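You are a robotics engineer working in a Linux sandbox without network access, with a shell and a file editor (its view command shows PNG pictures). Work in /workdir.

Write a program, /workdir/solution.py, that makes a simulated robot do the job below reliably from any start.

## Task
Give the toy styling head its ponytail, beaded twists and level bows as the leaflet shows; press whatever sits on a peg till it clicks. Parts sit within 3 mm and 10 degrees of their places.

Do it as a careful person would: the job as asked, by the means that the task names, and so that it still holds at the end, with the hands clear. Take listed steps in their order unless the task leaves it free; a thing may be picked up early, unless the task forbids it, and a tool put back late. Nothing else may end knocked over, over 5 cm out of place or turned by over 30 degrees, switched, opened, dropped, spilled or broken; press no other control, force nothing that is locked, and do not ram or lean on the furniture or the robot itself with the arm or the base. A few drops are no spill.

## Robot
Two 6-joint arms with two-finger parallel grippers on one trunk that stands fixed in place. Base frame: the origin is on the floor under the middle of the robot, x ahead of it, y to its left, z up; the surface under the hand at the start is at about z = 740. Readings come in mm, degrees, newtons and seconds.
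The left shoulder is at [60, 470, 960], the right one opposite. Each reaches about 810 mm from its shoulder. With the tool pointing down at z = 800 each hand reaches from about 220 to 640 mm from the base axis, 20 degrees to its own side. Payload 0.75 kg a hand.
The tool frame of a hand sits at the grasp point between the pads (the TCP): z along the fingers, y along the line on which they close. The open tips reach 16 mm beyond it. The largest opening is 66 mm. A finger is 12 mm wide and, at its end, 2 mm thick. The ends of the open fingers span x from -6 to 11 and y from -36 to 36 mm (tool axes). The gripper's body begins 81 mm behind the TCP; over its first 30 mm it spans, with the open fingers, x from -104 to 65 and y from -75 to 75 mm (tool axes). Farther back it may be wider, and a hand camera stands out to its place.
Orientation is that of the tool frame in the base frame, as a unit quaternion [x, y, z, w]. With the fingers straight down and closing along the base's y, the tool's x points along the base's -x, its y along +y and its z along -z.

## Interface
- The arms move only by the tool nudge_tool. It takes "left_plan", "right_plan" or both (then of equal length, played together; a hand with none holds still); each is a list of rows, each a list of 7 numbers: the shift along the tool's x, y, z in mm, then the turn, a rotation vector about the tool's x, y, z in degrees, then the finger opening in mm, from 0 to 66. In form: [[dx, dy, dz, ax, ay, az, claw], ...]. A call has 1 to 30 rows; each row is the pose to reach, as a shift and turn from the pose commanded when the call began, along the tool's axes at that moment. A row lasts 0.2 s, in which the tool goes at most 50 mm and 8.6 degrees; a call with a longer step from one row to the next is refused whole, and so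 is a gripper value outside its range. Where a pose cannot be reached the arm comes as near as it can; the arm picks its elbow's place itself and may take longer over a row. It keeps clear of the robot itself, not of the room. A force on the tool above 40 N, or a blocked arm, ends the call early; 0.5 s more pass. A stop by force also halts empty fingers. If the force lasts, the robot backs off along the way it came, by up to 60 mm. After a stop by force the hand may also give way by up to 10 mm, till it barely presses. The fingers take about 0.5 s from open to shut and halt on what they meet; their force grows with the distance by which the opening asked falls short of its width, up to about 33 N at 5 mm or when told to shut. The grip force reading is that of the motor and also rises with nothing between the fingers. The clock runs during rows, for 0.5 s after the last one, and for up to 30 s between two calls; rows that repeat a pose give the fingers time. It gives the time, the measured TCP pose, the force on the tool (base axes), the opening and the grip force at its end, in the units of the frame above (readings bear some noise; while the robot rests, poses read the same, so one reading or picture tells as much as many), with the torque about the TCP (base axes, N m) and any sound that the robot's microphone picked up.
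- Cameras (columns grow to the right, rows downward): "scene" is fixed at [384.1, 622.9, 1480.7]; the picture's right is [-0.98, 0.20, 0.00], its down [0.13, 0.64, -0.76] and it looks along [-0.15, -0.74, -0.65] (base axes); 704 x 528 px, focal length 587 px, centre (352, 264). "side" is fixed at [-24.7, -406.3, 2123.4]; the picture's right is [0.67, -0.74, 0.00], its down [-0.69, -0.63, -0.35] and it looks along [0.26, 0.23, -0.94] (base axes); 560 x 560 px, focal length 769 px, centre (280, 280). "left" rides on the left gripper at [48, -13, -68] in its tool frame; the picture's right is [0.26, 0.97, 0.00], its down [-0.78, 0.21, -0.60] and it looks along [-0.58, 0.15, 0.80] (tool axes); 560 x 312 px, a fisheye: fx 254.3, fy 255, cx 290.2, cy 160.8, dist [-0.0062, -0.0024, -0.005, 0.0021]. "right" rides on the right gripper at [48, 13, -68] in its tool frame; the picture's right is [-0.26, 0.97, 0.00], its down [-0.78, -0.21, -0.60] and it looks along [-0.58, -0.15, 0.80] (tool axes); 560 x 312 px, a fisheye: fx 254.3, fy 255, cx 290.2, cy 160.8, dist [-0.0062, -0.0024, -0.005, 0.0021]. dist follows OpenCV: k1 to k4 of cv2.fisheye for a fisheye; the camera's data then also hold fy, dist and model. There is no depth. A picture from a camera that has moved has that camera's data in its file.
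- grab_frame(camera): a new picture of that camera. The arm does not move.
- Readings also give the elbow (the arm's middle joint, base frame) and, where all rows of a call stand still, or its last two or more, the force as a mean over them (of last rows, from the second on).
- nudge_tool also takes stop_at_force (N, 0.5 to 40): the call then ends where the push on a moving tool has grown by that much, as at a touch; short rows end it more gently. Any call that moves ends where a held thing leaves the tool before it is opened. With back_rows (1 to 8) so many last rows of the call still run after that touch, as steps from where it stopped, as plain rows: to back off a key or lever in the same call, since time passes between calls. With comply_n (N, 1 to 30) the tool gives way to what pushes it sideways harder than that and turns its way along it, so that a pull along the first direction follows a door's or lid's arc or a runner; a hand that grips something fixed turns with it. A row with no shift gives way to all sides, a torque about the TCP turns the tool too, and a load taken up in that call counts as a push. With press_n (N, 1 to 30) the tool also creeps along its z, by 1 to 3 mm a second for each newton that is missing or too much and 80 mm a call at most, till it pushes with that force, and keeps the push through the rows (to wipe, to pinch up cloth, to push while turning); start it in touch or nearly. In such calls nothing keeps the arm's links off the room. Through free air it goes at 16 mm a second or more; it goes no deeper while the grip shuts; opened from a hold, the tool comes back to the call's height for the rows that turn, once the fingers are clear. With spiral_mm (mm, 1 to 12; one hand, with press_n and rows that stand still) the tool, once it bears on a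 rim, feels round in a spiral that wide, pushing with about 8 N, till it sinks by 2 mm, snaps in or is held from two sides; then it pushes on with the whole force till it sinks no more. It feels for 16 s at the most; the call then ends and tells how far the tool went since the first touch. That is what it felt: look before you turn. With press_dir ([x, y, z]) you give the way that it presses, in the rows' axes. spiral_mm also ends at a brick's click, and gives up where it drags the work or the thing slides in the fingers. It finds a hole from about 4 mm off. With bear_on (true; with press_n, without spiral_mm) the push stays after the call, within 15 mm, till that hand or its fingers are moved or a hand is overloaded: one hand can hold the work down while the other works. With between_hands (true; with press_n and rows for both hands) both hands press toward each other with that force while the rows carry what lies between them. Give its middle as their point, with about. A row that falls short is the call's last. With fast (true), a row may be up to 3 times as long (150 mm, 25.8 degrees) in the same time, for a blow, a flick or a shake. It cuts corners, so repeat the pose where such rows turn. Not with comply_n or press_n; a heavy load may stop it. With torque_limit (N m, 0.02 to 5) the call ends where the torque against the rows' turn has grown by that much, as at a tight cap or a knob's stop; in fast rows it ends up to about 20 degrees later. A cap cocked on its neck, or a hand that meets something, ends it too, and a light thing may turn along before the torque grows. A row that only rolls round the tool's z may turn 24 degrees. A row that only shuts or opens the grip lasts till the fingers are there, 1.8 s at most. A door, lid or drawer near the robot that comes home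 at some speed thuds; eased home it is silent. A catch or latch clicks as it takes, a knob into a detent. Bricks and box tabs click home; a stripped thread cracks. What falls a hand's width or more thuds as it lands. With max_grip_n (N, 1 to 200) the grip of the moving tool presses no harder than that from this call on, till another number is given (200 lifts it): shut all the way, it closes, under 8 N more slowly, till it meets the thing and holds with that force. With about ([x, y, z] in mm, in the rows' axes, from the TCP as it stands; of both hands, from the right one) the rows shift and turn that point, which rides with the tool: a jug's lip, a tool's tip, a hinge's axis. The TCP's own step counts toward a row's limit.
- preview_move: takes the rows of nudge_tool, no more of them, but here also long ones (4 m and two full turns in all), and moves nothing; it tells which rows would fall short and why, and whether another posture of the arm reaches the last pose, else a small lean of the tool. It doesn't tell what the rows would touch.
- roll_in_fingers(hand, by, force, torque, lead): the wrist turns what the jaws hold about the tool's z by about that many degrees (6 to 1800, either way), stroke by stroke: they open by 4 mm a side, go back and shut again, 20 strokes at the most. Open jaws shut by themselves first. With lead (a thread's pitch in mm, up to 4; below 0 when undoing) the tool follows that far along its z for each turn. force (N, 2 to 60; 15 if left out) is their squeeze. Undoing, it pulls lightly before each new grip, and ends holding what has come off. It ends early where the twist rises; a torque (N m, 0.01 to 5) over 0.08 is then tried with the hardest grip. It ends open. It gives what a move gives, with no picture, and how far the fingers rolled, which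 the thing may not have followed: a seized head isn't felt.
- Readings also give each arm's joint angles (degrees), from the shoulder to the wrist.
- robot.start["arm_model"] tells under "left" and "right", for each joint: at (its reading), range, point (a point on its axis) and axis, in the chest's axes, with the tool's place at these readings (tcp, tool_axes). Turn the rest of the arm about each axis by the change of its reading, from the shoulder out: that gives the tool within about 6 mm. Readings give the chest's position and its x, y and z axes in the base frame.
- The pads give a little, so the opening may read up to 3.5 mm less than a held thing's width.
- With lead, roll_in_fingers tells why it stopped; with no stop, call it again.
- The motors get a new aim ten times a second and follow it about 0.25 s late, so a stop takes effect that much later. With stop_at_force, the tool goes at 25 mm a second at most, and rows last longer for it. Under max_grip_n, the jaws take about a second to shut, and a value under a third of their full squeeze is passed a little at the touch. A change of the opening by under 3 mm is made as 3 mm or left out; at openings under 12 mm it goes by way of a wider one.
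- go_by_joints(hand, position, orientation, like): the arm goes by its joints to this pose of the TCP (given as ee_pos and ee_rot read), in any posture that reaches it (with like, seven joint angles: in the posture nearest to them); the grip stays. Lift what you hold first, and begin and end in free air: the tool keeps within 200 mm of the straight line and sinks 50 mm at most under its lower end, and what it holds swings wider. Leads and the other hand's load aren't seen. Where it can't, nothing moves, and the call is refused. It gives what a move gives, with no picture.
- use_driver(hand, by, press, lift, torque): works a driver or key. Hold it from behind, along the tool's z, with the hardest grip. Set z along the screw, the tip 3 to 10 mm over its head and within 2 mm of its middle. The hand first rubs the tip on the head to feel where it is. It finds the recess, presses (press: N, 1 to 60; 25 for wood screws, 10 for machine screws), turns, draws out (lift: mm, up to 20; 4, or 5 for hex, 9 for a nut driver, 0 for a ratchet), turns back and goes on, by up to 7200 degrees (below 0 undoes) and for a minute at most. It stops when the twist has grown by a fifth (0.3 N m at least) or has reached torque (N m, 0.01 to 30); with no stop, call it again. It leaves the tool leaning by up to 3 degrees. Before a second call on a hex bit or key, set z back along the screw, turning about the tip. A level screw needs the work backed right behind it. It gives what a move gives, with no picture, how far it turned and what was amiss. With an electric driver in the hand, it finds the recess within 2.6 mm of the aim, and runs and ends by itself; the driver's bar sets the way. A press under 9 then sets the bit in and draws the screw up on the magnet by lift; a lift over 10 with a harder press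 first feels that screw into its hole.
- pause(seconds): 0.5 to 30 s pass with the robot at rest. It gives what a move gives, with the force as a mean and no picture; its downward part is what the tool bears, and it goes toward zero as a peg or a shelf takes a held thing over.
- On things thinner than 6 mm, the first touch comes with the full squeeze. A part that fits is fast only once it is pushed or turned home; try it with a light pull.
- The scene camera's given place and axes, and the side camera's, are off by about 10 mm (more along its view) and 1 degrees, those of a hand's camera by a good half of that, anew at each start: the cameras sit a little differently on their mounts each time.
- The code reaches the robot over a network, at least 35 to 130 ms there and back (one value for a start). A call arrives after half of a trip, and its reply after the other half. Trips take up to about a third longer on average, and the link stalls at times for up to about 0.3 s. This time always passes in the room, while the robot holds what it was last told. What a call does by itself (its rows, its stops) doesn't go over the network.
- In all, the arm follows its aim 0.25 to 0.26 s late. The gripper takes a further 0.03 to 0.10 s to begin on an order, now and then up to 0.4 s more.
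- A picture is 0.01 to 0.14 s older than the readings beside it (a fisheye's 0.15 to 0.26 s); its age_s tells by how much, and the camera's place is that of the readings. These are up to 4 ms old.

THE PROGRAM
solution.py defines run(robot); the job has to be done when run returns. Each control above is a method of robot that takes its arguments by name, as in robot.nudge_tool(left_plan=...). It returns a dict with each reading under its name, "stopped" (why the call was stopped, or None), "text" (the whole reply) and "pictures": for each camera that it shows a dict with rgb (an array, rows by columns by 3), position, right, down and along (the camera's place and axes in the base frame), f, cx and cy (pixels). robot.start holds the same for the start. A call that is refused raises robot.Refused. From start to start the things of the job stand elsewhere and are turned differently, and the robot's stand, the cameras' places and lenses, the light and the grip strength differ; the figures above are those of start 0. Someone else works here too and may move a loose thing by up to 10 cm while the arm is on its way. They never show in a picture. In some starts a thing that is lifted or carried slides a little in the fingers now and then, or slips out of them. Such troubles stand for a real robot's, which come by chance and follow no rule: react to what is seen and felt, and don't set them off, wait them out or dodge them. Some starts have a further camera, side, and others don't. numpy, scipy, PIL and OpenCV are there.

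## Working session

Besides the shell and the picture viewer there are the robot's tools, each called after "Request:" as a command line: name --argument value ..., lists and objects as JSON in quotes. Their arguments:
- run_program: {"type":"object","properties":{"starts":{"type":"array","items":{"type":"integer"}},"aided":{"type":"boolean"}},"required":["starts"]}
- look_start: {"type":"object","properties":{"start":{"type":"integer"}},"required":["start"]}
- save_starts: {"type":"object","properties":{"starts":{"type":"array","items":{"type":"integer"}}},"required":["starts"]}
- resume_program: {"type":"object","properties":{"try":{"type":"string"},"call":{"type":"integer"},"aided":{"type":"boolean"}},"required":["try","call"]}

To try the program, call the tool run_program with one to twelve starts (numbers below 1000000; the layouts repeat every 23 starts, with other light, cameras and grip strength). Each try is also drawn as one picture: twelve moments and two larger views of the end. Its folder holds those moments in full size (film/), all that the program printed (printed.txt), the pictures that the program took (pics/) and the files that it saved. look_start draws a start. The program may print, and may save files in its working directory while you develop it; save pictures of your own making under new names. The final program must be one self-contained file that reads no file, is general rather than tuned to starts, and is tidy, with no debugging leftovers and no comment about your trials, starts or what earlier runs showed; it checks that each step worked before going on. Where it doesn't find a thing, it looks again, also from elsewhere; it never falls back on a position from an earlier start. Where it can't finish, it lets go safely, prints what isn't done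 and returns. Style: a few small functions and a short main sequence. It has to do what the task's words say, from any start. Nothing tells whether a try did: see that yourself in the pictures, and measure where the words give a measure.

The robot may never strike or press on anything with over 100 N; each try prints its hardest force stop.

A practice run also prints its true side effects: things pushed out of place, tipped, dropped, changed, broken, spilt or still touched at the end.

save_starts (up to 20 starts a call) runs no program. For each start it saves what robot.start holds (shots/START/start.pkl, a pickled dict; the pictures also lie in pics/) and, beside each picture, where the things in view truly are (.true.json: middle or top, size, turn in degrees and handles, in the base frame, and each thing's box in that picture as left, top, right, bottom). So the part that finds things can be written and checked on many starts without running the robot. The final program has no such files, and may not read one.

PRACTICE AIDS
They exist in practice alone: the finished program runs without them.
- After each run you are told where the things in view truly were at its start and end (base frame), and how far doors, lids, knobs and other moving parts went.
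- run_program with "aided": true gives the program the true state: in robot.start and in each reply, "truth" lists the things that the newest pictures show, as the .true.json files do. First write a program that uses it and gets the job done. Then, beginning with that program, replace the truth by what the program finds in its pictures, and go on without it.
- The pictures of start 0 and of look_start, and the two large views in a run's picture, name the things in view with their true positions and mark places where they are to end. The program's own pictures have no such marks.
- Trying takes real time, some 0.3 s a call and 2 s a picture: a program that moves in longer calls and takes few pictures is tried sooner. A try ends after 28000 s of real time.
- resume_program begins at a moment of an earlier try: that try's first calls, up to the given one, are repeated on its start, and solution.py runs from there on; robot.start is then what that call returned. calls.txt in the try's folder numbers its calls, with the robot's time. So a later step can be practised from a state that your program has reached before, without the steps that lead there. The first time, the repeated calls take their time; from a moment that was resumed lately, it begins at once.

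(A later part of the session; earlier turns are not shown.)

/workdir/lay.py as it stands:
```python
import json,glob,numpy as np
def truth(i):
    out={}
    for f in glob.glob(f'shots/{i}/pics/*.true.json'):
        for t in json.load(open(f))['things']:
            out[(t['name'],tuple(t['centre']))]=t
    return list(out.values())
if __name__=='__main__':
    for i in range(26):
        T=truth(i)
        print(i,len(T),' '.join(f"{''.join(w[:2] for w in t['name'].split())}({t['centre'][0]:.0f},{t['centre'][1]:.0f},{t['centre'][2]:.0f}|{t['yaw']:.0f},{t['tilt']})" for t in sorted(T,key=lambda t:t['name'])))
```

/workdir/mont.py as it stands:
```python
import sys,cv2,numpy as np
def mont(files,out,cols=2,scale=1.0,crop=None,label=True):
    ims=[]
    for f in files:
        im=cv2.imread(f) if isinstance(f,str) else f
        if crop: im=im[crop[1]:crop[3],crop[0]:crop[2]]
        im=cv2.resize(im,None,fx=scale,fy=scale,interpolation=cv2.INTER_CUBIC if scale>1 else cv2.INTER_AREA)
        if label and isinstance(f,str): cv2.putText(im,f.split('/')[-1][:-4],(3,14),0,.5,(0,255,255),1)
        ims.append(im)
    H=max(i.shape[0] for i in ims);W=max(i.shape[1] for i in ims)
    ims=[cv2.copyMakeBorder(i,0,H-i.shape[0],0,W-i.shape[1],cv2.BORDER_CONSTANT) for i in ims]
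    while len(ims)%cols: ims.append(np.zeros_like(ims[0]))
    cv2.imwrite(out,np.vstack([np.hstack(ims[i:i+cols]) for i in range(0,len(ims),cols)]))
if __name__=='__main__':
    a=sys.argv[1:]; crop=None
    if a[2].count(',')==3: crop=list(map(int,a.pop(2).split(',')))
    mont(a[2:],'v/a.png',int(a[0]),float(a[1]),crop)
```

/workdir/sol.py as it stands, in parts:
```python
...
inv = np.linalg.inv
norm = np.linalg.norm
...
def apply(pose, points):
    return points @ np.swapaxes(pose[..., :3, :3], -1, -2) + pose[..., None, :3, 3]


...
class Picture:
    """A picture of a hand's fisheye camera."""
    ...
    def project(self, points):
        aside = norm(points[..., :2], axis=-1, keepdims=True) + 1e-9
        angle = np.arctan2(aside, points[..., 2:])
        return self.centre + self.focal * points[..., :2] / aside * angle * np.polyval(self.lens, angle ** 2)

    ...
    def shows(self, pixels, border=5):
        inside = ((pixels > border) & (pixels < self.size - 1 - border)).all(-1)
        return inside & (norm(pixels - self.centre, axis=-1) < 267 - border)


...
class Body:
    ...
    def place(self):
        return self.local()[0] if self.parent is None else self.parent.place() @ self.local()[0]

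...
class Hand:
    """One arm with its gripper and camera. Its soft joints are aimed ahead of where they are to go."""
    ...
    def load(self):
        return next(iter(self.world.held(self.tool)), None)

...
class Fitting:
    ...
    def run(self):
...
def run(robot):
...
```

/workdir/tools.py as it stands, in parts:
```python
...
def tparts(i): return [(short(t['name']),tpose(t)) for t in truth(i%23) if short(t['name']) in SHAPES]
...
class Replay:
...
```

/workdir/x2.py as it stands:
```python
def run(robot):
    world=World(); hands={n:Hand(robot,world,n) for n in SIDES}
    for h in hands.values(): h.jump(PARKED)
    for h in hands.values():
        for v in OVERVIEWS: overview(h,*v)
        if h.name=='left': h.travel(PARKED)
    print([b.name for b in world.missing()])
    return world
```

```bash
cd /workdir && cat src/f_arm.py src/g_task.py
```

```text
# ---------------------------------------------------------------- moving an arm

PARKED = np.array([10.0, -25, 105, 0, 95, 0])
WOBBLE = np.array([0.6, 0.6, 0.6, 0.12, 0.12, 0.12])    # what the joint offsets leave unexplained
SAG = np.array([0, 0.14, 0.15, 0.5, 0.35, 0])           # degrees for each N m of weight
GIVE = np.array([0.75, 0.22, 0.25, 0.7, 0.56, 3])       # degrees for each N m of push
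PLAY = np.array([0.22, 0.1, 0.5, 0.2, 0.35, 0.2])       # how far a joint trails its aim
LOADED_PLAY = np.array([0, 0.08, 0, 0, 0, 0])           # and how much more for each N m


def joint_angles(reply, name):
    """An arm's joint readings, refined by the reading of its tool's pose."""
    q = np.delete(reply[name + '_joint angles'], 2)
    pose = shift(*reply[name + '_ee_pos'])
    pose[:3, :3] = Rotation.from_quat(reply[name + '_ee_rot']).as_matrix()
    weights = np.array([8, 8, 8, 15, 15, 15])
    rows = np.r_[jacobian(SIDES[name], q) * weights[:, None], 25 * np.eye(6)]
    miss = np.r_[to_vector(inv(forward(SIDES[name], q)) @ pose) * weights, np.zeros(6)]
    return q + np.linalg.lstsq(rows, miss, rcond=None)[0]


class Hand:
    """One arm with its gripper and camera. Its soft joints are aimed ahead of where they are to go."""

    def __init__(self, robot, world, name):
        self.robot, self.world, self.name, self.side = robot, world, name, SIDES[name]
        self.joints = world.add(Joints(self.side), [1, 1, 1, 2.5, 2.5, 2.5])
        self.tool = world.add(Body('tool', self.joints), WOBBLE)
        self.camera = world.add(Body('camera', self.tool, camera_mount(self.side)), [5, 5, 6, 0.6, 0.6, 0.6])
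        self.camera.fingers = [world.add(Body('finger', self.tool), np.full(6, 0.1)) for _ in range(2)]
        self.opening, self.way, self.learnt = 66, np.zeros(6), np.zeros((2, 6))
        self.clicked = False
        self.read(robot.start)
        self.aim, self.aim_sure = self.q, False

    @property
    def q(self):
        return self.joints.reading

    @property
    def load(self):
        return next(iter(self.world.held(self.tool)), None)

    def read(self, reply):
        q = joint_angles(reply, self.name)
        share = np.exp(-(abs(q - self.q) @ [6, 6, 6, 2, 2, 1] + 1) / 200)
        self.world.fade(self.tool, share)
        self.world.loosen(self.tool, WOBBLE * np.sqrt(1 - share ** 2))
        self.tool.pose = to_pose(to_vector(self.tool.pose) * share)
        self.joints.reading, self.gap = q, reply[self.name + '_finger_gap']
        for finger, side in zip(self.camera.fingers, (1, -1)):
            finger.pieces = finger_pieces(self.gap, side)
        self.clicked |= any(sound in reply.get('text', '') for sound in ('snap', 'click'))
        self.force = np.array(reply[self.name + '_contact_force'])

    def nudge(self, rows):
        """Sends rows; tells whether they all ran. A call that stops leaves the aim where the arm stands."""
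        plan = [[*map(float, row), float(self.opening)] for row in rows]
        reply = self.robot.nudge_tool(**{self.name + '_plan': plan})
        self.read(reply)
        if reply['stopped']:
            self.aim, self.aim_sure, self.way = self.q, False, np.zeros(6)
        if self.load and self.gap < 3:
            self.world.lose(self.load)
            raise Setback('the part slipped out of the fingers')
        return not reply['stopped']

    def send(self, aims, pace=40):
        """Runs through these joint aims at so many mm a row; tells whether it got to the end."""
        rows = []
        for a, b in zip([self.aim] + aims, aims):
            probe = forward(self.side, np.linspace(a, b, 9))
            steps = np.array([to_vector(step) for step in inv(probe[:-1]) @ probe[1:]])
            length = max(norm(steps[:, :3], axis=1).max() / pace, norm(steps[:, 3:], axis=1).max() / 8)
            rows += list(np.linspace(a, b, 2 + int(8 * length))[1:])
        rows.append(aims[-1])
        for first in range(0, len(rows), 24):
            batch, start = rows[first:first + 24], inv(forward(self.side, self.aim))
            self.aim = batch[-1]
            if not self.nudge([to_vector(start @ forward(self.side, row)) for row in batch]):
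                return False
        return True

    def posture(self, tool):
        """The joint readings at which the tool truly has this pose."""
        return inverse(self.side, tool @ inv(self.tool.pose)) - self.joints.offsets

    def lead(self, q, way):
        """How far ahead of q the joints must be aimed to get there when they move this way."""
        load = gravity(self.side, q)
        return way * (PLAY + LOADED_PLAY * abs(load)) - SAG * load + np.where(way > 0, *self.learnt) * abs(way)

    def move(self, postures, pace=40, learn=True):
        """Goes through these postures, and in free air learns how far the joints trail."""
        aims, here = [], self.q
        for q in postures:
            self.way = np.where(abs(q - here) > 0.02, np.sign(q - here), self.way)
            aims.append(q + self.lead(q, self.way))
            here = q
        arrived = self.send(aims, pace)
        if learn and arrived and self.aim_sure:
            self.learnt += 0.4 * np.clip(here - self.q, -0.4, 0.4) * [self.way > 0, self.way < 0]
        return arrived

    def glide(self, *goals, pace=15, learn=True):
        """Takes the tool through these poses along straight lines."""
        poses = [self.tool.place()]
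        for goal in goals:
            start, change = poses[-1], to_vector(inv(poses[-1]) @ goal)
            poses += [start @ to_pose(change * share) for share in np.linspace(0, 1, 2 + int(norm(change[:3]) / pace))[1:]]
        self.move(list(self.posture(np.array(poses[1:]))), pace, learn)

    def settle(self, goal, tolerance):
        for _ in range(3):
            self.glide(goal)
            if norm((inv(goal) @ self.tool.place())[:3, 3] / tolerance) < 1:
                break

    def back_off(self):
        self.glide(self.tool.place() @ shift(z=-HOVER), learn=False)

    def jump(self, q):
        """Goes to a posture by the joints, which also makes the aim known exactly."""
        aim = forward(self.side, q)
        self.read(self.robot.go_by_joints(hand=self.name, position=aim[:3, 3].tolist(), like=np.insert(q, 2, 0).tolist(),
                                          orientation=Rotation.from_matrix(aim[:3, :3]).as_quat().tolist()))
        self.aim, self.aim_sure = q, True

    def boxes(self):
        boxes = gripper_boxes(self.opening or self.gap)
        if self.load:
            points = apply(self.load.pose, np.concatenate([points for _, points in self.load.pieces]))
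            boxes.append((points.min(0), points.max(0), 0))
        return boxes

    def travel(self, goal):
        """Goes to a posture round everything that is in the way."""
        for _ in range(2):
            if not self.aim_sure:
                with suppress(self.robot.Refused):
                    self.jump(self.aim)
            offsets = self.joints.offsets
            room, stops = route(self.side, self.q + offsets, goal + offsets, self.boxes(), obstacles(self.world, [self.load]))
            if room < -1: print('   route', room.round(1))  # DEV
            if room < -8:
                raise Setback('there is no clear way for the arm')
            if self.move(list(stops[1:] - offsets)):
                return
        raise Setback('the arm was stopped on its way')

    def grip(self, opening):
        self.opening = opening
        self.nudge(np.zeros((4, 6)))

    def press(self, force):
        """Pushes the held part along its axis for a moment."""
        rows = adjoint(inv(self.load.pose)) @ jacobian(self.side, self.q)
        slack = self.q + self.lead(self.q, np.zeros(6))
        torque = -force * rows[2] / 1000 / RAD
        friction = self.q + self.lead(self.q, np.clip(2 * torque, -1, 1)) - slack
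        self.send([slack + np.clip(GIVE * torque + 0.7 * friction, -6, 6)] * 3, 6)

    def relax(self):
        self.way = np.zeros(6)
        self.send([self.q + self.lead(self.q, self.way)], 8)

    def look(self, at=None):
        """Takes a picture and learns from it. The part held, or the loose part looked at, may have moved."""
        world, picture = self.world, Picture(self.robot.grab_frame(camera=self.name)['pictures'][self.name])
        if self.load:
            world.swivel(self.camera, picture, self.load)
        world.observe(self.camera, picture, (self.load, SLID) if self.load else (at, MOVED))
        if not self.load and world.discover(self.camera, picture):
            world.observe(self.camera, picture)

    def viewpoint(self, eye, target, roll=None):
        """The best posture from which the camera, near eye, looks at target; None if there is none."""
        cameras = frame(eye, np.subtract(target, eye), [1, 0.1, 0]) @ turn('z', np.arange(0, 360, 15))
        tools = cameras @ turn('x', -8) @ inv(self.camera.pose)
        q = self.posture(tools)
        costs = strain(q) + (abs(q[:, 5] - (self.q[5] if roll is None else roll)) / 60) ** 2
        costs[np.minimum(*clearance(self.side, inverse(self.side, tools), self.boxes(), obstacles(self.world))) < 20] = np.inf
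        return q[costs.argmin()] if np.isfinite(costs.min()) else None
# ---------------------------------------------------------------- finding things

# Where a hand's camera stands (x, y toward its own side, height), where it looks, and the roll of the wrist.
OVERVIEWS = [((330, 90, 400), (380, 20), 40), ((400, 140, 390), (500, 60), -60), ((420, 330, 340), (470, 260), -30),
             ((300, 300, 330), (320, 240), 60), ((300, 120, 370), (290, 40), 130)]


def use(hands, name):
    """Gets the other hand out of the way of this one."""
    for hand in hands.values():
        if hand.name != name and abs(hand.q - PARKED).max() > 5:
            hand.travel(PARKED)
    return hands.get(name)


def views(world):
    """Viewpoints as (hand, eye, target, roll): first of the whole mat, then from all round the head."""
    for (name, side), (eye, target, roll) in product(SIDES.items(), OVERVIEWS):
        mirror = np.array([1, -side, 1])
        yield name, eye * mirror + TABLE * UP, np.r_[target, TABLE] * mirror, roll
    for (name, side), angle in product(SIDES.items(), (-70, -110, -150)) if world.head.known else []:
        around = world.head.pose @ turn('z', side * angle)
        yield name, (around @ [190, 0, 250, 1])[:3], (around @ turn('z', -side * angle / 6) @ [100, 0, 0, 1])[:3], None


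def search(world, hands, found):
    """Looks from one viewpoint after another till found() holds."""
    for name, *view in views(world):
        q = None if found() else hands[name].viewpoint(*view)
        if q is not None:
            with suppress(Setback):
                use(hands, name).travel(q)
                hands[name].look()


# ---------------------------------------------------------------- handling a part

STRIDE = 6.5    # how far a part is lowered at a time
# Where a part is tried, one place after the other, off the axis on which its pin is seen.
TRIES = [1.3 * np.sqrt(k) * np.array([-np.cos(2.4 * k), np.sin(2.4 * k)]) for k in range(10)]


def pick(hand, part, take):
    """Takes a part from the mat and lifts it."""
    planned = part.pose
    hand.opening = take.hold.opening
    hand.travel(hand.posture(planned @ take.tool @ shift(z=-HOVER)))
    for back in (HOVER / 2, 0):
        hand.look(part)
        if not part.known or (part.fit is not None and part.fit < SEEN):
            hand.world.lose(part)
        if not part.known or norm((part.pose @ take.tool - planned @ take.tool)[:3, 3]) > 15:
            raise Setback('the part is no longer where it was')
        hand.settle(part.pose @ take.tool @ shift(z=-back), 1.2 + back / 5)
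    hand.look()
    note = f'   at {to_vector(inv(part.pose @ take.tool) @ hand.tool.place())[:3].round(1)} fit {part.fit or 0:.2f}'  # DEV
    hand.grip(0)
    note += f' gap {hand.gap - take.hold.width:.1f}'  # DEV
    if hand.gap < 3 or (take.hold.firm and not -4.5 < hand.gap - take.hold.width < 2):
        print(note)  # DEV
        hand.grip(take.hold.opening)
        hand.back_off()
        raise Setback('the fingers did not close on the part as meant')
    hand.world.put(part, hand.tool, squared(inv(hand.tool.place()) @ part.pose, part.shape, take), [1, 0.4, 1, 1, 2, 1])
    before = part.pose  # DEV
    hand.back_off()
    hand.look()
    print(note, f'held {part.fit or 0:.2f}', (inv(before) @ part.pose)[:3, 3].round(1), to_vector(part.pose @ inv(before))[3:].round())  # DEV


def squared(pose, shape, take):
    """The pose in the tool's frame that a part takes on when the fingers close on it."""
    hold = pose @ take.spin @ take.hold.place
    between = frame(hold[:3, 3] * [1, 0, 1], hold[:3, 2] * [1, 0, 1], hold[:3, 0])
    return shift(y=-hold[1, 3]) @ pose if shape.ball else between @ inv(hold) @ pose


def cheapest(hand, hold, strokes, leave_out=()):
    """Which of these strokes with the held part suits the arm best."""
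    costs = stroke_costs(hand.side, strokes, gripper_boxes(hold.opening), obstacles(hand.world, [hand.load, *leave_out]))
    if not np.isfinite(costs.min()):
        raise Setback('the part cannot be brought there as it is held')
    if costs.min() > 6: print('   stroke cost', costs.min().round(1))  # DEV
    return costs.argmin()


def let_go(hand, hold, carrier, pose, doubt):
    part = hand.load
    hand.world.put(part, carrier, pose, doubt)
    hand.grip(hold.opening)
    hand.back_off()
    hand.look(None if carrier else part)
    print(f'   left {part.fit or 0:.2f} {part.in_view:.2f}', to_vector(inv(pose) @ part.pose).round(1))  # DEV


def over_table(tools, opening):
    """These tool poses, raised as far as it takes to keep the fingertips off the table."""
    tips = apply(tools, corners((-2.5, 8), (-opening / 2 - 3.5, opening / 2 + 3.5), [16]))
    return shift(z=np.maximum(TABLE + 1 - tips[..., 2].min(-1), 0)) @ tools


def put_down(hand, hold, spots):
    """Sets the held part down on the mat, at the one of these spots that suits best."""
    part = hand.load
    spots = (np.array(spots)[:, None] @ spins(part.shape, 6 if len(spots) == 1 else 30)).reshape(-1, 4, 4)
    spot = spots[cheapest(hand, hold, backed_off(over_table(spots @ inv(part.pose), hold.opening)))]
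    hand.travel(hand.posture(spot @ inv(part.pose) @ shift(z=-HOVER)))
    hand.look()
    down = over_table(shift(z=-0.5) @ spot @ inv(part.pose), hold.opening)
    hand.glide(shift(z=6) @ down)
    hand.glide(down, learn=False)
    let_go(hand, hold, None, spot, [3, 3, 0.2, 0.2, 0.2, 0.1 if part.shape.round and not part.shape.lies else 10])


class Fitting:
    """Brings the part in a hand onto its pin."""

    def __init__(self, hand, hold, carrier, step):
        self.hand, self.hold, self.part, self.carrier, self.step = hand, hold, hand.load, carrier, step
        self.seat = step.seat

    def tool_at(self, height, aside=(0, 0)):
        return self.carrier.place() @ self.seat @ shift(*aside, height) @ inv(self.part.pose)

    def position(self):
        """Where the part is from its seat: aside (x, y) and height."""
        at = (inv(self.carrier.place() @ self.seat) @ self.part.place())[:3, 3]
        return at[:2], at[2]

    def show(self, text):  # DEV
        self.note += f' {text}' + ','.join(f'{v:.1f}' for v in np.r_[self.position()])  # DEV

    def line_up(self, from_the_sides):
        """Looks at the pin and the part, and holds the part just over the pin's tip."""
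        hand, tip, seats = self.hand, self.step.travel, self.step.seat @ spins(self.part.shape)
        strokes = seat_strokes(self.carrier.place() @ seats, tip, self.part.pose)
        self.seat = seats[cheapest(hand, self.hold, strokes, stack(hand.world, self.carrier))]
        planned = self.part.pose
        for side in (40, -40) if from_the_sides else []:
            view = self.tool_at(tip) @ shift(0, side, -60)
            if stroke_costs(hand.side, view[None, None], hand.boxes(), obstacles(hand.world, [self.part]))[0] < 8:
                hand.travel(hand.posture(view))
                hand.look()
        hand.travel(hand.posture(self.tool_at(tip + STANDOFF)))
        for height in (tip + 10, tip + 3):
            hand.look()
            if norm(to_vector(inv(planned) @ self.part.pose)[3:]) > 8:
                return False
            hand.settle(self.tool_at(height), [1.2, 1.2, 1.5] if height < tip + 5 else 5)
        return True

    def advance(self, goal, aside):
        """Lowers the part to this height, with a light push if need be; tells whether it got there."""
        enough = max(goal + 2.5, 4.5)
        self.hand.glide(self.tool_at(goal, aside), pace=4, learn=False)
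        if self.position()[1] > enough:
            self.hand.press(7)
            self.show('p' if self.position()[1] < enough else 'X')  # DEV
        return self.position()[1] < enough

    def lower(self):
        """Lowers the part along the pin. Where it catches, it is lifted and tried again a little aside."""
        tries, goal = list(TRIES), np.inf
        while goal > 0 and not self.hand.clicked:
            goal = max(self.position()[1] - STRIDE, -0.5)
            if not self.advance(goal, tries[0]):
                del tries[0]
                if not tries:
                    return False
                (aside, height), goal = self.position(), np.inf
                self.hand.glide(self.tool_at(height + 4, aside), self.tool_at(height + 8, tries[0]),
                                self.tool_at(height + 2.5, tries[0]), pace=4, learn=False)
        return True

    def on_pin(self):
        aside, height = self.position()
        return norm(aside) < 5 and -3.5 < height < 4.5

    def press_home(self):
        self.show('down ')  # DEV
        for force in (10, 15, 20, 25, 30, 34) if self.step.clicks else []:
            if self.on_pin() and not self.hand.clicked:
                self.hand.press(force)
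                if self.hand.clicked or force > 33: self.show(f'{force}N({-self.hand.force @ -(self.carrier.place() @ self.seat)[:3, 2]:.0f}) ')  # DEV
        self.hand.relax()
        return self.hand.clicked if self.step.clicks else self.on_pin()

    def run(self):
        for attempt in range(4):
            self.hand.clicked = False
            if self.line_up(self.part.shape.lies or attempt > 0):
                self.note = f'   fit {self.part.fit or 0:.2f} {self.carrier.fit or 0:.2f}'; self.show('lined ')  # DEV
                if self.lower() and self.press_home():
                    print(self.note, 'tool', (self.part.pose[:3, :3] @ np.r_[self.position()]).round(1))  # DEV
                    doubt = [0.2, 0.2, 0.3, 1, 1, 0.5] if self.step.clicks else [0.8, 0.8, 0.5, 2, 2, 0.1]
                    return let_go(self.hand, self.hold, self.carrier, self.seat, doubt)
                print(self.note)  # DEV
                self.hand.glide(self.tool_at(self.step.travel + STANDOFF, self.position()[0]), pace=5, learn=False)
                self.hand.look()
        raise Setback('the part does not go onto its pin')


# ---------------------------------------------------------------- the job

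def choose(world, hands, carrier, step):
    """Which part to take for a step, how, and where to put it down on the way."""
    loose = [part for part in world.parts if part.name == step.part and part.parent is None]
    for _ in range(2):
        search(world, hands, lambda: any(part.known for part in loose))
    plans = [(part, *plan_carry(world, part, carrier, step)) for part in loose if part.known]
    if not plans:
        raise Stuck('it is nowhere to be seen')
    part, take, spot = min(plans, key=lambda plan: plan[1].cost)
    if not np.isfinite(take.cost):
        raise Stuck('it is out of reach')
    return part, take, spot


def do_step(world, hands, step):
    carrier = next(thing for thing in world.things if thing.name == step.onto)
    for _ in range(8):
        part, take, spot = choose(world, hands, carrier, step)
        print(step.part, take.hand, round(take.cost, 1), 'tilt', round(np.degrees(np.arccos(-take.tool[2, 2])) * np.sign((inv(take.spin) @ take.tool)[2, 0])), 'relay' if spot is not None else '', '#', hands['left'].robot.n)  # DEV
        hand = hands[take.hand]
        try:
            pick(use(hands, take.hand), part, take)
            if spot is None:
                return Fitting(hand, take.hold, carrier, step).run()
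            put_down(hand, take.hold, [spot])
        except Setback as setback:
            print(f'{step.part}: {setback}')
            if hand.load:
                put_down(hand, take.hold, free_spots(world, part))
    raise Stuck('it kept going wrong')


def run(robot):
    world = World()
    hands = {name: Hand(robot, world, name) for name in SIDES}
    steps = list(STEPS)
    try:
        for hand in hands.values():
            hand.jump(PARKED)
        search(world, hands, lambda: not world.missing())
        if not world.head.known:
            raise Stuck('the head is nowhere to be seen')
        while steps:
            do_step(world, hands, steps[0])
            del steps[0]
    except (Stuck, Setback, robot.Refused) as trouble:
        print(f'Not done: {", ".join(step.part for step in steps)}. The {steps[0].part}: {trouble}.')
    with suppress(Setback, robot.Refused):
        use(hands, None)
    return world  # DEV
```

```bash
cd /workdir; cat tools.py; cat tplan.sh; cat build.py; cat dev.py; ls
```

```text
import os; os.environ['OMP_NUM_THREADS']='1'; os.environ['OPENBLAS_NUM_THREADS']='1'
import build,sys,time,pickle,glob; exec(compile(build.source(),'sol.py','exec')); open('/workdir/sol.py','w').write(build.source())
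_d=open('/workdir/dev.py').read(); exec(_d[_d.index('def rel('):])
from lay import truth
from mont import mont
np.set_printoptions(suppress=True,linewidth=200,precision=2)
HEAD={0:(378,-100),3:(478,100),4:(428,0),9:(428,-100),10:(478,50),12:(478,-50),18:(478,-150)}
for L,p in (((1,2,11,14,19,22),(428,-150)),((5,13),(478,-100)),((6,15),(378,-100)),((7,8,17,20),(428,-50)),((16,21),(428,50))):
    for i in L: HEAD[i]=p
NM={'ponytail stem':'stem','pink toy scrunchie':'scrunchie','yellow ponytail ring':'ring','curly hair puff':'puff','green toy bow':'bow'}
def short(n): return NM.get(n) or n.split()[0]+' '+n.split()[-1]
def tpose(t):
    n=short(t['name']); sh=SHAPES[n]; x,y,_=t['centre']
    if sh.lies: return shift(x,y,TABLE)@turn('z',t['yaw']-(90 if n=='stem' else 0))@shift(20-t['size'][2]/2)@sh.rest
    return shift(x,y,TABLE)@turn('z',t['yaw']+90)
def tparts(i): return [(short(t['name']),tpose(t)) for t in truth(i%23) if short(t['name']) in SHAPES]
def make(i):
    w=World(); w.put(w.head,None,shift(*HEAD[i%23],TABLE),np.ones(6))
    for n,T in tparts(i):
        w.put(next(p for p in w.missing() if p.name==n),None,T,np.ones(6))
    return w
def errors(w,i):
    T=tparts(i); out=[]
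    for p in w.parts:
        if not p.known: out.append(p.name+':?'); continue
        if p.parent: continue
        d=min((t for n,t in T if n==p.name),key=lambda t:norm(t[:3,3]-p.pose[:3,3]))
        e=p.pose[:3,3]-d[:3,3]; s=f'{p.name[:2]+p.name.split()[-1][:2]}:{e[0]:.0f},{e[1]:.0f}'
        if p.shape.lies or not p.shape.round: a=to_vector(p.pose@inv(d))[5]; s+=f'/{(a+90)%180-90 if not p.shape.round else a:.0f}'
        out.append(s)
    return ' '.join(out)
def overlay(world,camera,picture,rgb,sc=2,text=''):
    im=cv2.resize((255*(rgb[...,::-1]/255.)**.75).astype(np.uint8),None,fx=sc,fy=sc,interpolation=cv2.INTER_CUBIC)
    outs,_=world.view(camera,picture,[(b,b.place()) for b in world.things if b.known])
    for b,O in outs.items():
        col=(0,255,255) if b.fit and b.fit>SEEN else (0,0,255)
        for o in O:
            for u in np.round(((o.pixels+.5)*sc-.5)*16).astype(int): cv2.circle(im,tuple(map(int,u)),12,col,-1,cv2.LINE_AA,4)
        if O and b.fit is not None: cv2.putText(im,f'{b.fit*10:.0f}',tuple(map(int,O[0].pixels.max(0)*sc)),0,.4,(255,0,0),1)
    cv2.putText(im,text,(3,14),0,.5,(0,255,255),1)
    return im
class End(BaseException): pass
class Replay:
    class Refused(Exception): pass
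    def __init__(s,run,last=10**9):
        run=str(run).split(':')+['*']; s.dir=glob.glob(f'/workdir/runs/{int(run[0]):03d}_start{run[1]}')[0]; s.no=int(s.dir.split('start')[1].split('_')[0]); s.log=pickle.load(open(s.dir+'/log.pkl','rb')); s.start=s.log[0][2]; s.n=0; s.last=last
        F=sorted((f for f in glob.glob(s.dir+'/pics/*.png') if '/000_' not in f),key=lambda f:int(f.split('/')[-1].split('_')[0])); s.files=dict(zip([i for i,e in enumerate(s.log) if e[0]=='grab_frame'],F))
    def __getattr__(s,name):
        def call(**kw):
            s.n+=1
            if s.n>=len(s.log) or s.n>s.last or s.log[s.n][0]!=name: print('replay ends at',s.n,name); raise End
            rep=s.log[s.n][2]
            if name=='grab_frame':
                c=kw['camera']; s.rgb=cv2.imread(s.files[s.n])[...,::-1].copy(); rep=dict(rep,pictures={c:dict(rep['pictures'][c],rgb=s.rgb)})
            return rep
        return call
(python3 tplan.py 0 1 2 3 4 5 6 7 8 9 10 11 > /tmp/p1.txt 2>&1 &  python3 tplan.py 12 13 14 15 16 17 18 19 20 21 22 > /tmp/p2.txt 2>&1; wait); cat /tmp/p1.txt /tmp/p2.txt
import sys,glob
def source(): return '\n\n'.join(open(f).read() for f in sorted(glob.glob('/workdir/src/*.py')))
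if __name__=='__main__':
    s=source()
    if len(sys.argv)==1: s=''.join(l for l in s.splitlines(True) if '# DEV' not in l)
    for f in sys.argv[1:]: s+='\n\n'+open(f).read()
    open('/workdir/solution.py','w').write(s); open('/workdir/sol.py','w').write(source())
import pickle as _pk, time as _tm
np.set_printoptions(suppress=True,linewidth=200,precision=2)
class Dev:
    def __init__(s,robot):
        s.r=robot; s.start=robot.start; s.Refused=robot.Refused; s.log=[('start',{},s.strip(robot.start))]; s.n=0
    def strip(s,rep):
        rep=dict(rep)
        if rep.get('pictures'): rep['pictures']={c:{k:v for k,v in p.items() if k!='rgb'} for c,p in rep['pictures'].items()}
        return rep
    def __getattr__(s,name):
        def call(**kw):
            s.n+=1
            try: rep=getattr(s.r,name)(**kw)
            except s.Refused as e:
                s.log.append((name,kw,{'refused':str(e)})); print('#',s.n,'REFUSED',name,e); raise
            s.log.append((name,kw,s.strip(rep)))
            if rep.get('stopped'): rep_s=rep['stopped'].split(':')[-1].split(';')[0][:60]
            extra=[l for l in rep.get('text','').split('\n') if name!='grab_frame' and l and not l.startswith(('left_','right_','chest','t:','left joints','right joints','stop'))]
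            extra=[l[:150] for l in extra if l!='heard: snap']
            if extra or rep.get('stopped'): print('#',s.n,name[:5],rep.get('stopped') and rep_s,*extra)
            return rep
        return call
    def save(s): _pk.dump(s.log,open('log.pkl','wb'))
_run=run
def run(robot):
    d=Dev(robot); t0=_tm.time(); c0=_tm.process_time()
    import builtins,sys,io; buf=io.StringIO(); out=sys.stdout; sys.stdout=buf
    try: _run(d)
    finally:
        sys.stdout=out; d.save(); open('notes.txt','w').write(buf.getvalue()); print(*[l for l in buf.getvalue().splitlines() if l.startswith('Not done')],'calls',d.n,'real',round(_tm.time()-t0),'cpu',round(_tm.process_time()-c0))
def rel(world,a,b,seat=np.eye(4)):
    n=len(world.covariance); T=inv(a.place())@b.place(); R=b.sensitivity(n)-adjoint(inv(T))@a.sensitivity(n)
    return np.sqrt(np.diag(R@world.covariance@R.T)).round(1)
an.py
b7.pkl
batch.py
build.py
dev.py
e2.py
e3.py
empty.py
explib.py
fing.py
grip.pkl
lay.py
mont.py
pics
runs
shape.py
shots
sol.py
solution.py
src
src_012
start0
state.pkl
state.py
t1.py
t10.py
t11.py
t12.py
t13.py
t14.py
t2.py
t3.py
t4.py
t5.py
t6.py
t7.py
t8.py
t9.py
t9b.py
tools.py
tplan.py
tplan.sh
v
vis.py
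x1.py
x2.py
x3.py
x4.py
x_give.py
x_prev.py
x_tap.py
xbuild.py
```

```bash
cd /workdir && cat t12.py; cat tplan*.py 2>/dev/null | head -80; grep -h "out of reach" runs/015_start*/calls.txt runs/015_start*/printed.txt | head
```

```text
from tools import *
import re
O=pickle.load(open('runs/016_start0/prev.pkl','rb')); B=[]; FREE=[]
for name,T,text in O:
    s=SIDES[name]; m=re.search(r"row (\d+): the arm would meet the robot's body; short by ([\d.]+) mm and ([\d.]+)",text)
    if m:
        i=int(m[1])-5
        if i<1: continue
        d=T[i-1][:3,3]-T[i][:3,3]; P=T[i].copy(); P[:3,3]+=d*min(float(m[2])/norm(d),1.3); B.append((s,P,abs(d[2])>1,float(m[2]),float(m[3])))
    elif 'every row' in text: FREE.append((s,T[-1]))
def boxpts(lo,hi,n=7): return corners(*[np.linspace(a,b,n) for a,b in zip(lo,hi)])
def dist(p,X0=150,Z0=833):
    dx,dz=p[...,0]-X0,p[...,2]-Z0
    return np.where((dx>0)|(dz>0),np.hypot(np.maximum(dx,0),np.maximum(dz,0)),np.maximum(dx,dz))
if __name__=='__main__':
    print(len(B),len(FREE)); G=gripper_boxes(40)[:4]; rows=[]
    for s,P,down,sh,an in B:
        F=links(s,inverse(s,P)); d=[dist(apply(P,boxpts(lo,hi))).min() for lo,hi,_ in G]+[dist(apply(F[2],np.c_[np.zeros((20,2)),np.linspace(0,300,20)])).min(),dist(P[:3,3])]
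        rows.append(d+[down,s,sh,an,*P[:3,3]])
    rows=np.array(rows); k=rows[:,:5].argmin(1)
    for j in range(5): print(j,(k==j).sum(),np.sort(rows[k==j,j]).round())
    print(rows[::8].round())
from tools import *
for i in map(int,sys.argv[1:]):
    w=make(i); out=[]; t0=time.time()
    for step in STEPS:
        carrier=next(b for b in w.things if b.name==step.onto); s=step.part[:2]+step.part.split()[-1][:2]+':'; tot=0
        for k in range(3):
            plans=[(plan_carry(w,p,carrier,step),p) for p in w.parts if p.name==step.part and p.parent is None]
            (c,spot),part=min(plans,key=lambda x:x[0][0].cost); tot=max(tot,c.cost)
            tilt=round(np.degrees(np.arccos(-c.tool[2,2]))*np.sign(c.tool[2,0])); skew=round(np.degrees(np.arcsin(c.tool[2,1])))
            if c.cost==np.inf:
                a=min(v.cost for v in takes(part.shape,part.pose,obstacles(w,[part]),True).values()); b=min(seat_costs(w,part,carrier,step).values())
                w0=make(i); a0=min(v.cost for v in takes(part.shape,part.pose,obstacles(w0,w0.parts),True).values())
                s+=f'INF(early {a0:.1f} pick {a:.1f} seat {b:.1f} at {(part.pose[:2,3]-w.head.pose[:2,3]).round()} ax {part.pose[:2,2 if part.shape.lies else 1].round(1)})'; break
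            s+=f'{c.hand[0]}{tilt}'+(f's{skew}' if skew else '')+('' if c.hold.firm else 'R')+f'/{c.cost:.1f}'
            if spot is None: break
            part.pose=spot; s+='>>'
        part.parent,part.pose=carrier,step.seat
        if tot>4 or '>' in s: out.append(s)
    print(i,HEAD[i],' '.join(out),f'{time.time()-t0:.0f}s',flush=True)
```

```bash
cd /workdir && python3 - <<'E'
import pickle,glob
for d in sorted(glob.glob('runs/015_start*')):
    L=pickle.load(open(d+'/log.pkl','rb')); n=0
    for i,(name,kw,rep) in enumerate(L):
        t=rep.get('text','')
        if 'reach' in t:
            n+=1
            if n<3: print(d,i,name,len(next(iter(kw.values()))) if name=='nudge_tool' else '', rep.get('stopped'), [l for l in t.split('\n') if 'reach' in l], list(rep.keys()))
    print(d,n)
E
cat runs/015_start0/notes.txt | head -70; cat t13.py
```

```text
runs/015_start0 265 nudge_tool 4 None ["left hand out of reach, approached as far as the arm can: row 3 (row 3: the arm would meet the robot's body; short by 12.0 mm and 0.0 degrees)"] ['stopped', 'text', 't', 'left_ee_pos', 'left_ee_rot', 'left_contact_force', 'left_ft_torque', 'left_finger_gap', 'left_grip_force', 'left_joint angles', 'left_elbow', 'left hand out of reach, approached as far as the arm can', 'right_ee_pos', 'right_ee_rot', 'right_contact_force', 'right_ft_torque', 'right_finger_gap', 'right_grip_force', 'right_joint angles', 'right_elbow', "left joints allow a turn about the tool's z of", 'chest position', 'chest axes', 'pictures']
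runs/015_start0 269 nudge_tool 4 None ["left hand out of reach, approached as far as the arm can: row 1 (row 1: the arm would meet the robot's body; short by 9.0 mm and 0.0 degrees)"] ['stopped', 'text', 't', 'left_ee_pos', 'left_ee_rot', 'left_contact_force', 'left_ft_torque', 'left_finger_gap', 'left_grip_force', 'left_joint angles', 'left_elbow', 'left hand out of reach, approached as far as the arm can', 'right_ee_pos', 'right_ee_rot', 'right_contact_force', 'right_ft_torque', 'right_finger_gap', 'right_grip_force', 'right_joint angles', 'right_elbow', "left joints allow a turn about the tool's z of", 'chest position', 'chest axes', 'pictures']
runs/015_start0 20
runs/015_start2 184 nudge_tool 24 None ["right hand out of reach, approached as far as the arm can: row 20 (row 20: the arm would meet the robot's body; short by 7.0 mm and 6.0 degrees)"] ['stopped', 'text', 't', 'left_ee_pos', 'left_ee_rot', 'left_contact_force', 'left_ft_torque', 'left_finger_gap', 'left_grip_force', 'left_joint angles', 'left_elbow', 'right_ee_pos', 'right_ee_rot', 'right_contact_force', 'right_ft_torque', 'right_finger_gap', 'right_grip_force', 'right_joint angles', 'right_elbow', 'right hand out of reach, approached as far as the arm can', "right joints allow a turn about the tool's z of", 'chest position', 'chest axes', 'pictures']
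runs/015_start2 187 nudge_tool 19 None ["right hand out of reach, approached as far as the arm can: row 1 (row 1: the arm would meet the robot's body; short by 14.0 mm and 2.0 degrees)"] ['stopped', 'text', 't', 'left_ee_pos', 'left_ee_rot', 'left_contact_force', 'left_ft_torque', 'left_finger_gap', 'left_grip_force', 'left_joint angles', 'left_elbow', 'right_ee_pos', 'right_ee_rot', 'right_contact_force', 'right_ft_torque', 'right_finger_gap', 'right_grip_force', 'right_joint angles', 'right_elbow', 'right hand out of reach, approached as far as the arm can', "right joints allow a turn about the tool's z of", 'chest position', 'chest axes', 'pictures']
runs/015_start2 29
runs/015_start21 0
runs/015_start4 47 nudge_tool 4 None ["right hand out of reach, approached as far as the arm can: row 2 (row 2: the arm would meet the robot's body; short by 9.0 mm and 1.0 degrees)"] ['stopped', 'text', 't', 'left_ee_pos', 'left_ee_rot', 'left_contact_force', 'left_ft_torque', 'left_finger_gap', 'left_grip_force', 'left_joint angles', 'left_elbow', 'right_ee_pos', 'right_ee_rot', 'right_contact_force', 'right_ft_torque', 'right_finger_gap', 'right_grip_force', 'right_joint angles', 'right_elbow', 'right hand out of reach, approached as far as the arm can', "right joints allow a turn about the tool's z of", 'chest position', 'chest axes', 'pictures']
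runs/015_start4 48 nudge_tool 3 None ["right hand out of reach, approached as far as the arm can: row 2 (row 2: the arm would meet the robot's body; short by 3.0 mm and 0.0 degrees)"] ['stopped', 'text', 't', 'left_ee_pos', 'left_ee_rot', 'left_contact_force', 'left_ft_torque', 'left_finger_gap', 'left_grip_force', 'left_joint angles', 'left_elbow', 'right_ee_pos', 'right_ee_rot', 'right_contact_force', 'right_ft_torque', 'right_finger_gap', 'right_grip_force', 'right_joint angles', 'right_elbow', 'right hand out of reach, approached as far as the arm can', "right joints allow a turn about the tool's z of", 'chest position', 'chest axes', 'pictures']
runs/015_start4 19
stem right 2.6 tilt 90  # 21
   at [-0.4 -0.5 -0. ] fit 0.81 gap -0.8 held 0.84 [-1.5  0.7  1.5] [-0. -2.  1.]
   fit 0.70 0.00 lined 0.3,0.2,10.7 down -0.0,0.2,2.2 15N(18) 0.1,0.4,0.7 tool [ 0.7 -0.4 -0.3]
   left 0.77 0.83 [-0.  -0.  -0.  -0.4 -0.1 -0. ]
scrunchie right 0.8 tilt 28  # 48
   at [-0.2 -1.2 -0.1] fit 1.00 gap -1.4 held 1.00 [-0.1  0.3  0. ] [-0. -1.  0.]
   fit 1.00 0.00 lined -0.2,-0.4,47.2 down -0.3,-0.8,2.2 tool [ 0.5 -0.7 -2.2]
   left 0.99 1.00 [-0.3 -0.3  0.  -0.3 -0.1  0. ]
ring left 2.2 tilt 36  # 76
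   at [ 0.1 -0.5  0.1] fit 1.00 gap -0.5 held 1.00 [-0.2  0.2  0.6] [0. 0. 0.]
   fit 1.00 0.00 lined -0.7,0.2,30.0 down 0.4,0.2,1.5 tool [ 1.1  0.3 -1.3]
   left 1.00 1.00 [-0.3 -0.4  0.1  0.2 -0.1 -0. ]
puff right 0.2 tilt 28  # 104
   at [ 0.1 -0.1 -0.5] fit 0.99 gap -2.8 held 0.99 [-0.2 -0.2  0.1] [-0. -0. -0.]
   fit 1.00 0.00 lined 0.7,0.0,10.1 down -0.2,-0.3,2.4 15N(17) -0.4,0.4,1.1 tool [ 0.7  0.3 -0.8]
   left 1.00 0.54 [ 0.  -0.   0.   0.3  0.1  0. ]
pink twist left 1.3 tilt 50  # 128
   at [-0.2 -0.2  1.3] fit 0.52 gap -0.8 held 0.69 [-0.6  0.   0.7] [ 0. -0.  0.]
   fit 0.72 0.75 lined -0.5,-0.1,11.4 down -0.6,0.9,1.1 20N(17) -0.9,0.9,-1.0 tool [-0.6 -0.6 -0.2]
   left 0.90 1.08 [-0.1 -0.  -0.1  0.1 -0.1 -0.1]
blue twist right 3.5 tilt 75  # 157
   at [-0.9 -0.4 -0.2] fit 0.97 gap -0.6 held 0.97 [-0.7 -0.1  0.1] [-0. -1. -0.]
   fit 0.78 1.00 lined -0.2,0.5,11.2 X0.1,0.1,7.6 X3.3,0.5,8.6 X2.4,-2.2,8.5 down -0.5,0.7,1.3 10N(11) -0.6,0.4,0.1 tool [-0.2 -0.5 -0.7]
   left 0.83 1.08 [-0.1 -0.2 -0.2  0.1  0.1 -0.1]
white bead left 0.2 tilt 20  # 194
   at [-0.3 -0.5 -1. ] fit 1.00 gap -0.8 held 1.00 [ 0.  -0.   0.6] [-0.  0. -0.]
   fit 0.89 0.99 lined 0.4,-1.1,44.3 p-0.1,-0.9,30.7 down 0.8,0.4,1.5 tool [-0.   0.7 -1.7]
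   left 0.97 1.00 [-0.3  0.4  0.1 -0.3 -0.3 -0. ]
white bead right 0.2 tilt 20  # 224
   at [ 0.2 -0.7  0.3] fit 1.00 gap -0.8 held 1.00 [0.5 0.3 0.4] [-0. -2. -0.]
   fit 0.97 0.98 lined 0.7,-0.2,45.0 X0.6,-0.5,35.5 X0.1,-0.1,35.0 X0.1,-1.6,35.8 down -0.0,0.6,2.2 tool [ 0.4  0.7 -2.6]
   left 1.00 1.00 [-0.1 -0.2  0.1  1.2 -0.2  0. ]
purple bead left 0.2 tilt 28  # 261
# 265 nudge None left hand out of reach, approached as far as the arm can: row 3 (row 3: the arm would meet the robot's body; short by 12.0 mm and 0.0 degrees)
# 269 nudge None left hand out of reach, approached as far as the arm can: row 1 (row 1: the arm would meet the robot's body; short by 9.0 mm and 0.0 degrees)
   at [  0.8  -0.4 -30.2] fit 1.00 gap -20.0
purple bead: the fingers did not close on the part as meant
purple bead left 0.2 tilt 28  # 275
# 282 nudge None left hand out of reach, approached as far as the arm can: row 4 (row 4: the arm would meet the robot's body; short by 8.0 mm and 0.0 degrees)
   at [  7.1   3.3 -27.9] fit 1.00 gap -20.0
purple bead: the fingers did not close on the part as meant
purple bead left 0.2 tilt 28  # 288
# 295 nudge None left hand out of reach, approached as far as the arm can: row 8 (row 8: the arm would meet the robot's body; short by 3.0 mm and 0.0 degrees)
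   at [ 10.3   3.  -25.9] fit 1.00 gap -20.0
purple bead: the fingers did not close on the part as meant
purple bead left 0.2 tilt 28  # 301
# 302 nudge None left hand out of reach, approached as far as the arm can: row 2 (row 2: joint 5 at its end (1 is at the shoulder); short by 5.0 mm and 0.0 degrees)
# 304 nudge None left hand out of reach, approached as far as the arm can: row 1 (row 1: joint 5 at its end (1 is at the shoulder); short by 14.0 mm and 1.0 degrees)
# 305 nudge None left hand out of reach, approached as far as the arm can: row 1 (row 1: joint 5 at its end (1 is at the shoulder); short by 13.0 mm and 1.0 degrees)
# 306 nudge None left hand out of reach, approached as far as the arm can: row 1 (row 1: joint 5 at its end (1 is at the shoulder); short by 14.0 mm and 1.0 degrees)
# 308 nudge None left hand out of reach, approached as far as the arm can: row 1 (row 1: joint 5 at its end (1 is at the shoulder); short by 14.0 mm and 1.0 degrees)
# 310 nudge None left hand out of reach, approached as far as the arm can: row 3 (row 3: joint 5 at its end (1 is at the shoulder); short by 15.0 mm and 1.0 degrees)
# 311 nudge None left hand out of reach, approached as far as the arm can: row 1 (row 1: joint 5 at its end (1 is at the shoulder); short by 14.0 mm and 1.0 degrees)
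   at [  -5.3   -0.7 -140.2] fit 1.00 gap -20.0
# 315 nudge None left hand out of reach, approached as far as the arm can: row 1 (row 1: joint 5 at its end (1 is at the shoulder); short by 15.0 mm and 1.0 degrees)
purple bead: the fingers did not close on the part as meant
purple bead left 0.2 tilt 28  # 315
# 318 nudge  the force on the tool passed its limit at 40 N (the reading left hand out of reach, approached as far as the arm can: row 4 (row 4: the arm would meet the robot's body; short by 6.0 mm and 1.0 degrees)
# 319 nudge None left hand out of reach, approached as far as the arm can: row 4 (row 4: the arm would meet the robot's body; short by 16.0 mm and 1.0 degrees)
purple bead: the part is no longer where it was
purple bead left 0.2 tilt 28  # 321
# 325 nudge None left hand out of reach, approached as far as the arm can: row 2 (row 2: the arm would meet the robot's body; short by 5.0 mm and 0.0 degrees)
# 326 nudge None left hand out of reach, approached as far as the arm can: row 1 (row 1: the arm would meet the robot's body; short by 11.0 mm and 4.0 degrees)
# 329 nudge None left hand out of reach, approached as far as the arm can: row 1 (row 1: the arm would meet the robot's body; short by 14.0 mm and 2.0 degrees)
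   at [  4.3   2.5 -12.6] fit 1.00 gap -20.0
purple bead: the fingers did not close on the part as meant
purple bead left 0.2 tilt 28  # 335
# 343 nudge None left hand out of reach, approached as far as the arm can: row 3 (row 3: the arm would meet the robot's body; short by 11.0 mm and 1.0 degrees)
   at [26.1  9.2 -6.4] fit 1.00 gap -20.0
purple bead: the fingers did not close on the part as meant
from t12 import *
B=[b for b in B if abs(b[1][1,3])<380]
for x,z,r in ((110,793,42),(135,793,42),(140,800,42),(130,790,50),(135,785,50),(140,790,45),(145,795,42)):
    S=np.array([(x,y,zz,r) for y in range(-600,601,15) for zz in (z,z-35)]+[(x-40,y,z,r) for y in range(-600,601,15)],float)
    c=np.array([clearance(s,inverse(s,P)[None],gripper_boxes(40),S)[0][0] for s,P,*_ in B])
    print(x,z,r,np.percentile(c,[0,5,25,50,75,90,95,100]).round())
```

```bash
cd /workdir && ls runs; cat t5.py; cat t14.py; cat t6.py
```

```text
003_start2
004_start0
005_start0
006_start23
007_start1
008_start1
009_start0
009_start10
009_start11
009_start12
009_start2
009_start3
009_start4
009_start5
009_start6
009_start7
009_start8
009_start9
010_start9
011_start9
012_start21
013_start21
014_start21
015_start0
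015_start2
015_start21
015_start4
016_start0
from tools import *
exec(open('x2.py').read()); _l=Hand.look
def look(s,**k):
    _l(s,**k); ims.append(overlay(s.world,s.camera,Picture(dict(r.log[r.n][2]['pictures'][s.name],rgb=r.rgb)),r.rgb,text=str(r.n)))
Hand.look=look; allims=[]
for n in sys.argv[1:]:
    r=Replay(n); ims=[]; w=run(r); pickle.dump([(b.name,b.pose,b.known) for b in w.things],open(f'v/w{r.no%23}.pkl','wb'))
    print(n,r.no,'head',to_vector(w.head.pose)[[0,1,5]].round(0),'leaf',to_vector(inv(w.head.pose)@w.leaflet.pose)[[0,1,5]].round(0),errors(w,r.no))
    print('   mount',[(to_vector(inv(camera_mount(b.parent.parent.side))@b.pose).round(1).tolist(),np.sqrt(np.diag(w.covariance)[b.slot][:3]).round(1).tolist()) for b in w.bodies if b.name=='camera']); allims+=[ims[4],ims[-1]]
mont([ims[i] for i in (0,1,2,5,6,7)],'v/a.png',2,.8); pickle.dump(ims,open('v/ims.pkl','wb'))

mont([i[200:,200:1000] for i in allims],'v/b.png',4,.5)
from tools import *
r=Replay('15:21'); ims=[]
for n,(x,y) in ((235,(285,78)),(237,(280,98)),(243,(238,4)),(245,(205,242)),(255,(250,145))):
    rgb=cv2.imread(r.files[n])[...,::-1].copy(); M=colour_maps(rgb); y=max(y,40); w=np.s_[y-40:y+40,x-40:x+40]
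    print(n,np.percentile(rgb.max(2),80)); print(rgb[y-12:y+13:6,x-24:x+25:8].tolist() if n==237 else '')
    ims+=[cv2.resize(i,None,fx=3,fy=3,interpolation=0) for i in (rgb[w][...,::-1],(np.dstack([M['white'],M['mat'],M['dark']])[w]*255).astype(np.uint8))]
mont(ims,'v/a.png',6,1)
from tools import *
import io,contextlib
# usage: t6.py script run first last [cols scale]  -> overlays of pictures with call numbers in range
exec(open(sys.argv[1]).read()); _l=Hand.look
def look(s,*a):
    _l(s,*a)
    if r.n>=int(sys.argv[3]): ims.append(overlay(s.world,s.camera,Picture(dict(r.log[r.n][2]['pictures'][s.name],rgb=r.rgb)),r.rgb,text=str(r.n)))
Hand.look=look
r=Replay(sys.argv[2],int(sys.argv[4])); ims=[]
try:
    with contextlib.redirect_stdout(io.StringIO()): run(r)
except End: pass
mont(ims,'v/a.png',int((sys.argv+[3])[5]),float((sys.argv+[.5,.5])[6]))
```

```bash
cd /workdir && cp -r src src_015 && cat > t15.py <<'E'
from tools import *
import io,contextlib
# dump (rgb, shot, camera pose, side, gap) of every picture of a run, by replay
_l=Hand.look; OUT=[]
def look(s,*a):
    _l(s,*a); OUT.append(dict(no=r.no,n=r.n,shot=dict(r.log[r.n][2]['pictures'][s.name],rgb=r.rgb),cam=s.camera.place(),name=s.name,things=[(b.name,b.place(),b.known,b.parent and b.parent.name,b.fit) for b in s.world.things]))
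Hand.look=look
for a in sys.argv[2:]:
    r=Replay(a,262)
    try:
        with contextlib.redirect_stdout(io.StringIO()): run(r)
    except End: pass
pickle.dump(OUT,open(sys.argv[1],'wb')); print(len(OUT))
E
(python3 t15.py v/d1.pkl 15:21 15:0 & python3 t15.py v/d2.pkl 15:2 15:4; wait)
cat > t16.py <<'E'
from tools import *
D=pickle.load(open('v/d1.pkl','rb'))+pickle.load(open('v/d2.pkl','rb')); ims=[]; rng=np.random.default_rng(0)
for no in (21,0,2,4):
    C=[]
    for d in D:
        if d['no']!=no: continue
        P=Picture(d['shot'])
        for n,T in tparts(no):
            if n!='white bead': continue
            p=apply(inv(d['cam']),T[None,:3,3]+[0,0,8])[0]
            if p[2]<30: continue
            u=P.project(p[None])[0]; h=int(255*26/norm(p))
            if P.shows(u,h): 
                x,y=u.astype(int); w=np.s_[y-h:y+h,x-h:x+h]; M=P.maps
                C.append(np.vstack([cv2.resize(i,(110,110),interpolation=cv2.INTER_CUBIC) for i in (d['shot']['rgb'][w][...,::-1],(np.dstack([M['white'],M['mat'],M['dark']])[w]*255).astype(np.uint8))]))
    ims+=[C[i] for i in np.linspace(0,len(C)-1,12).astype(int)]
mont(ims,'v/a.png',12,1)
E
python3 t16.py
```

```text
136
131
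```

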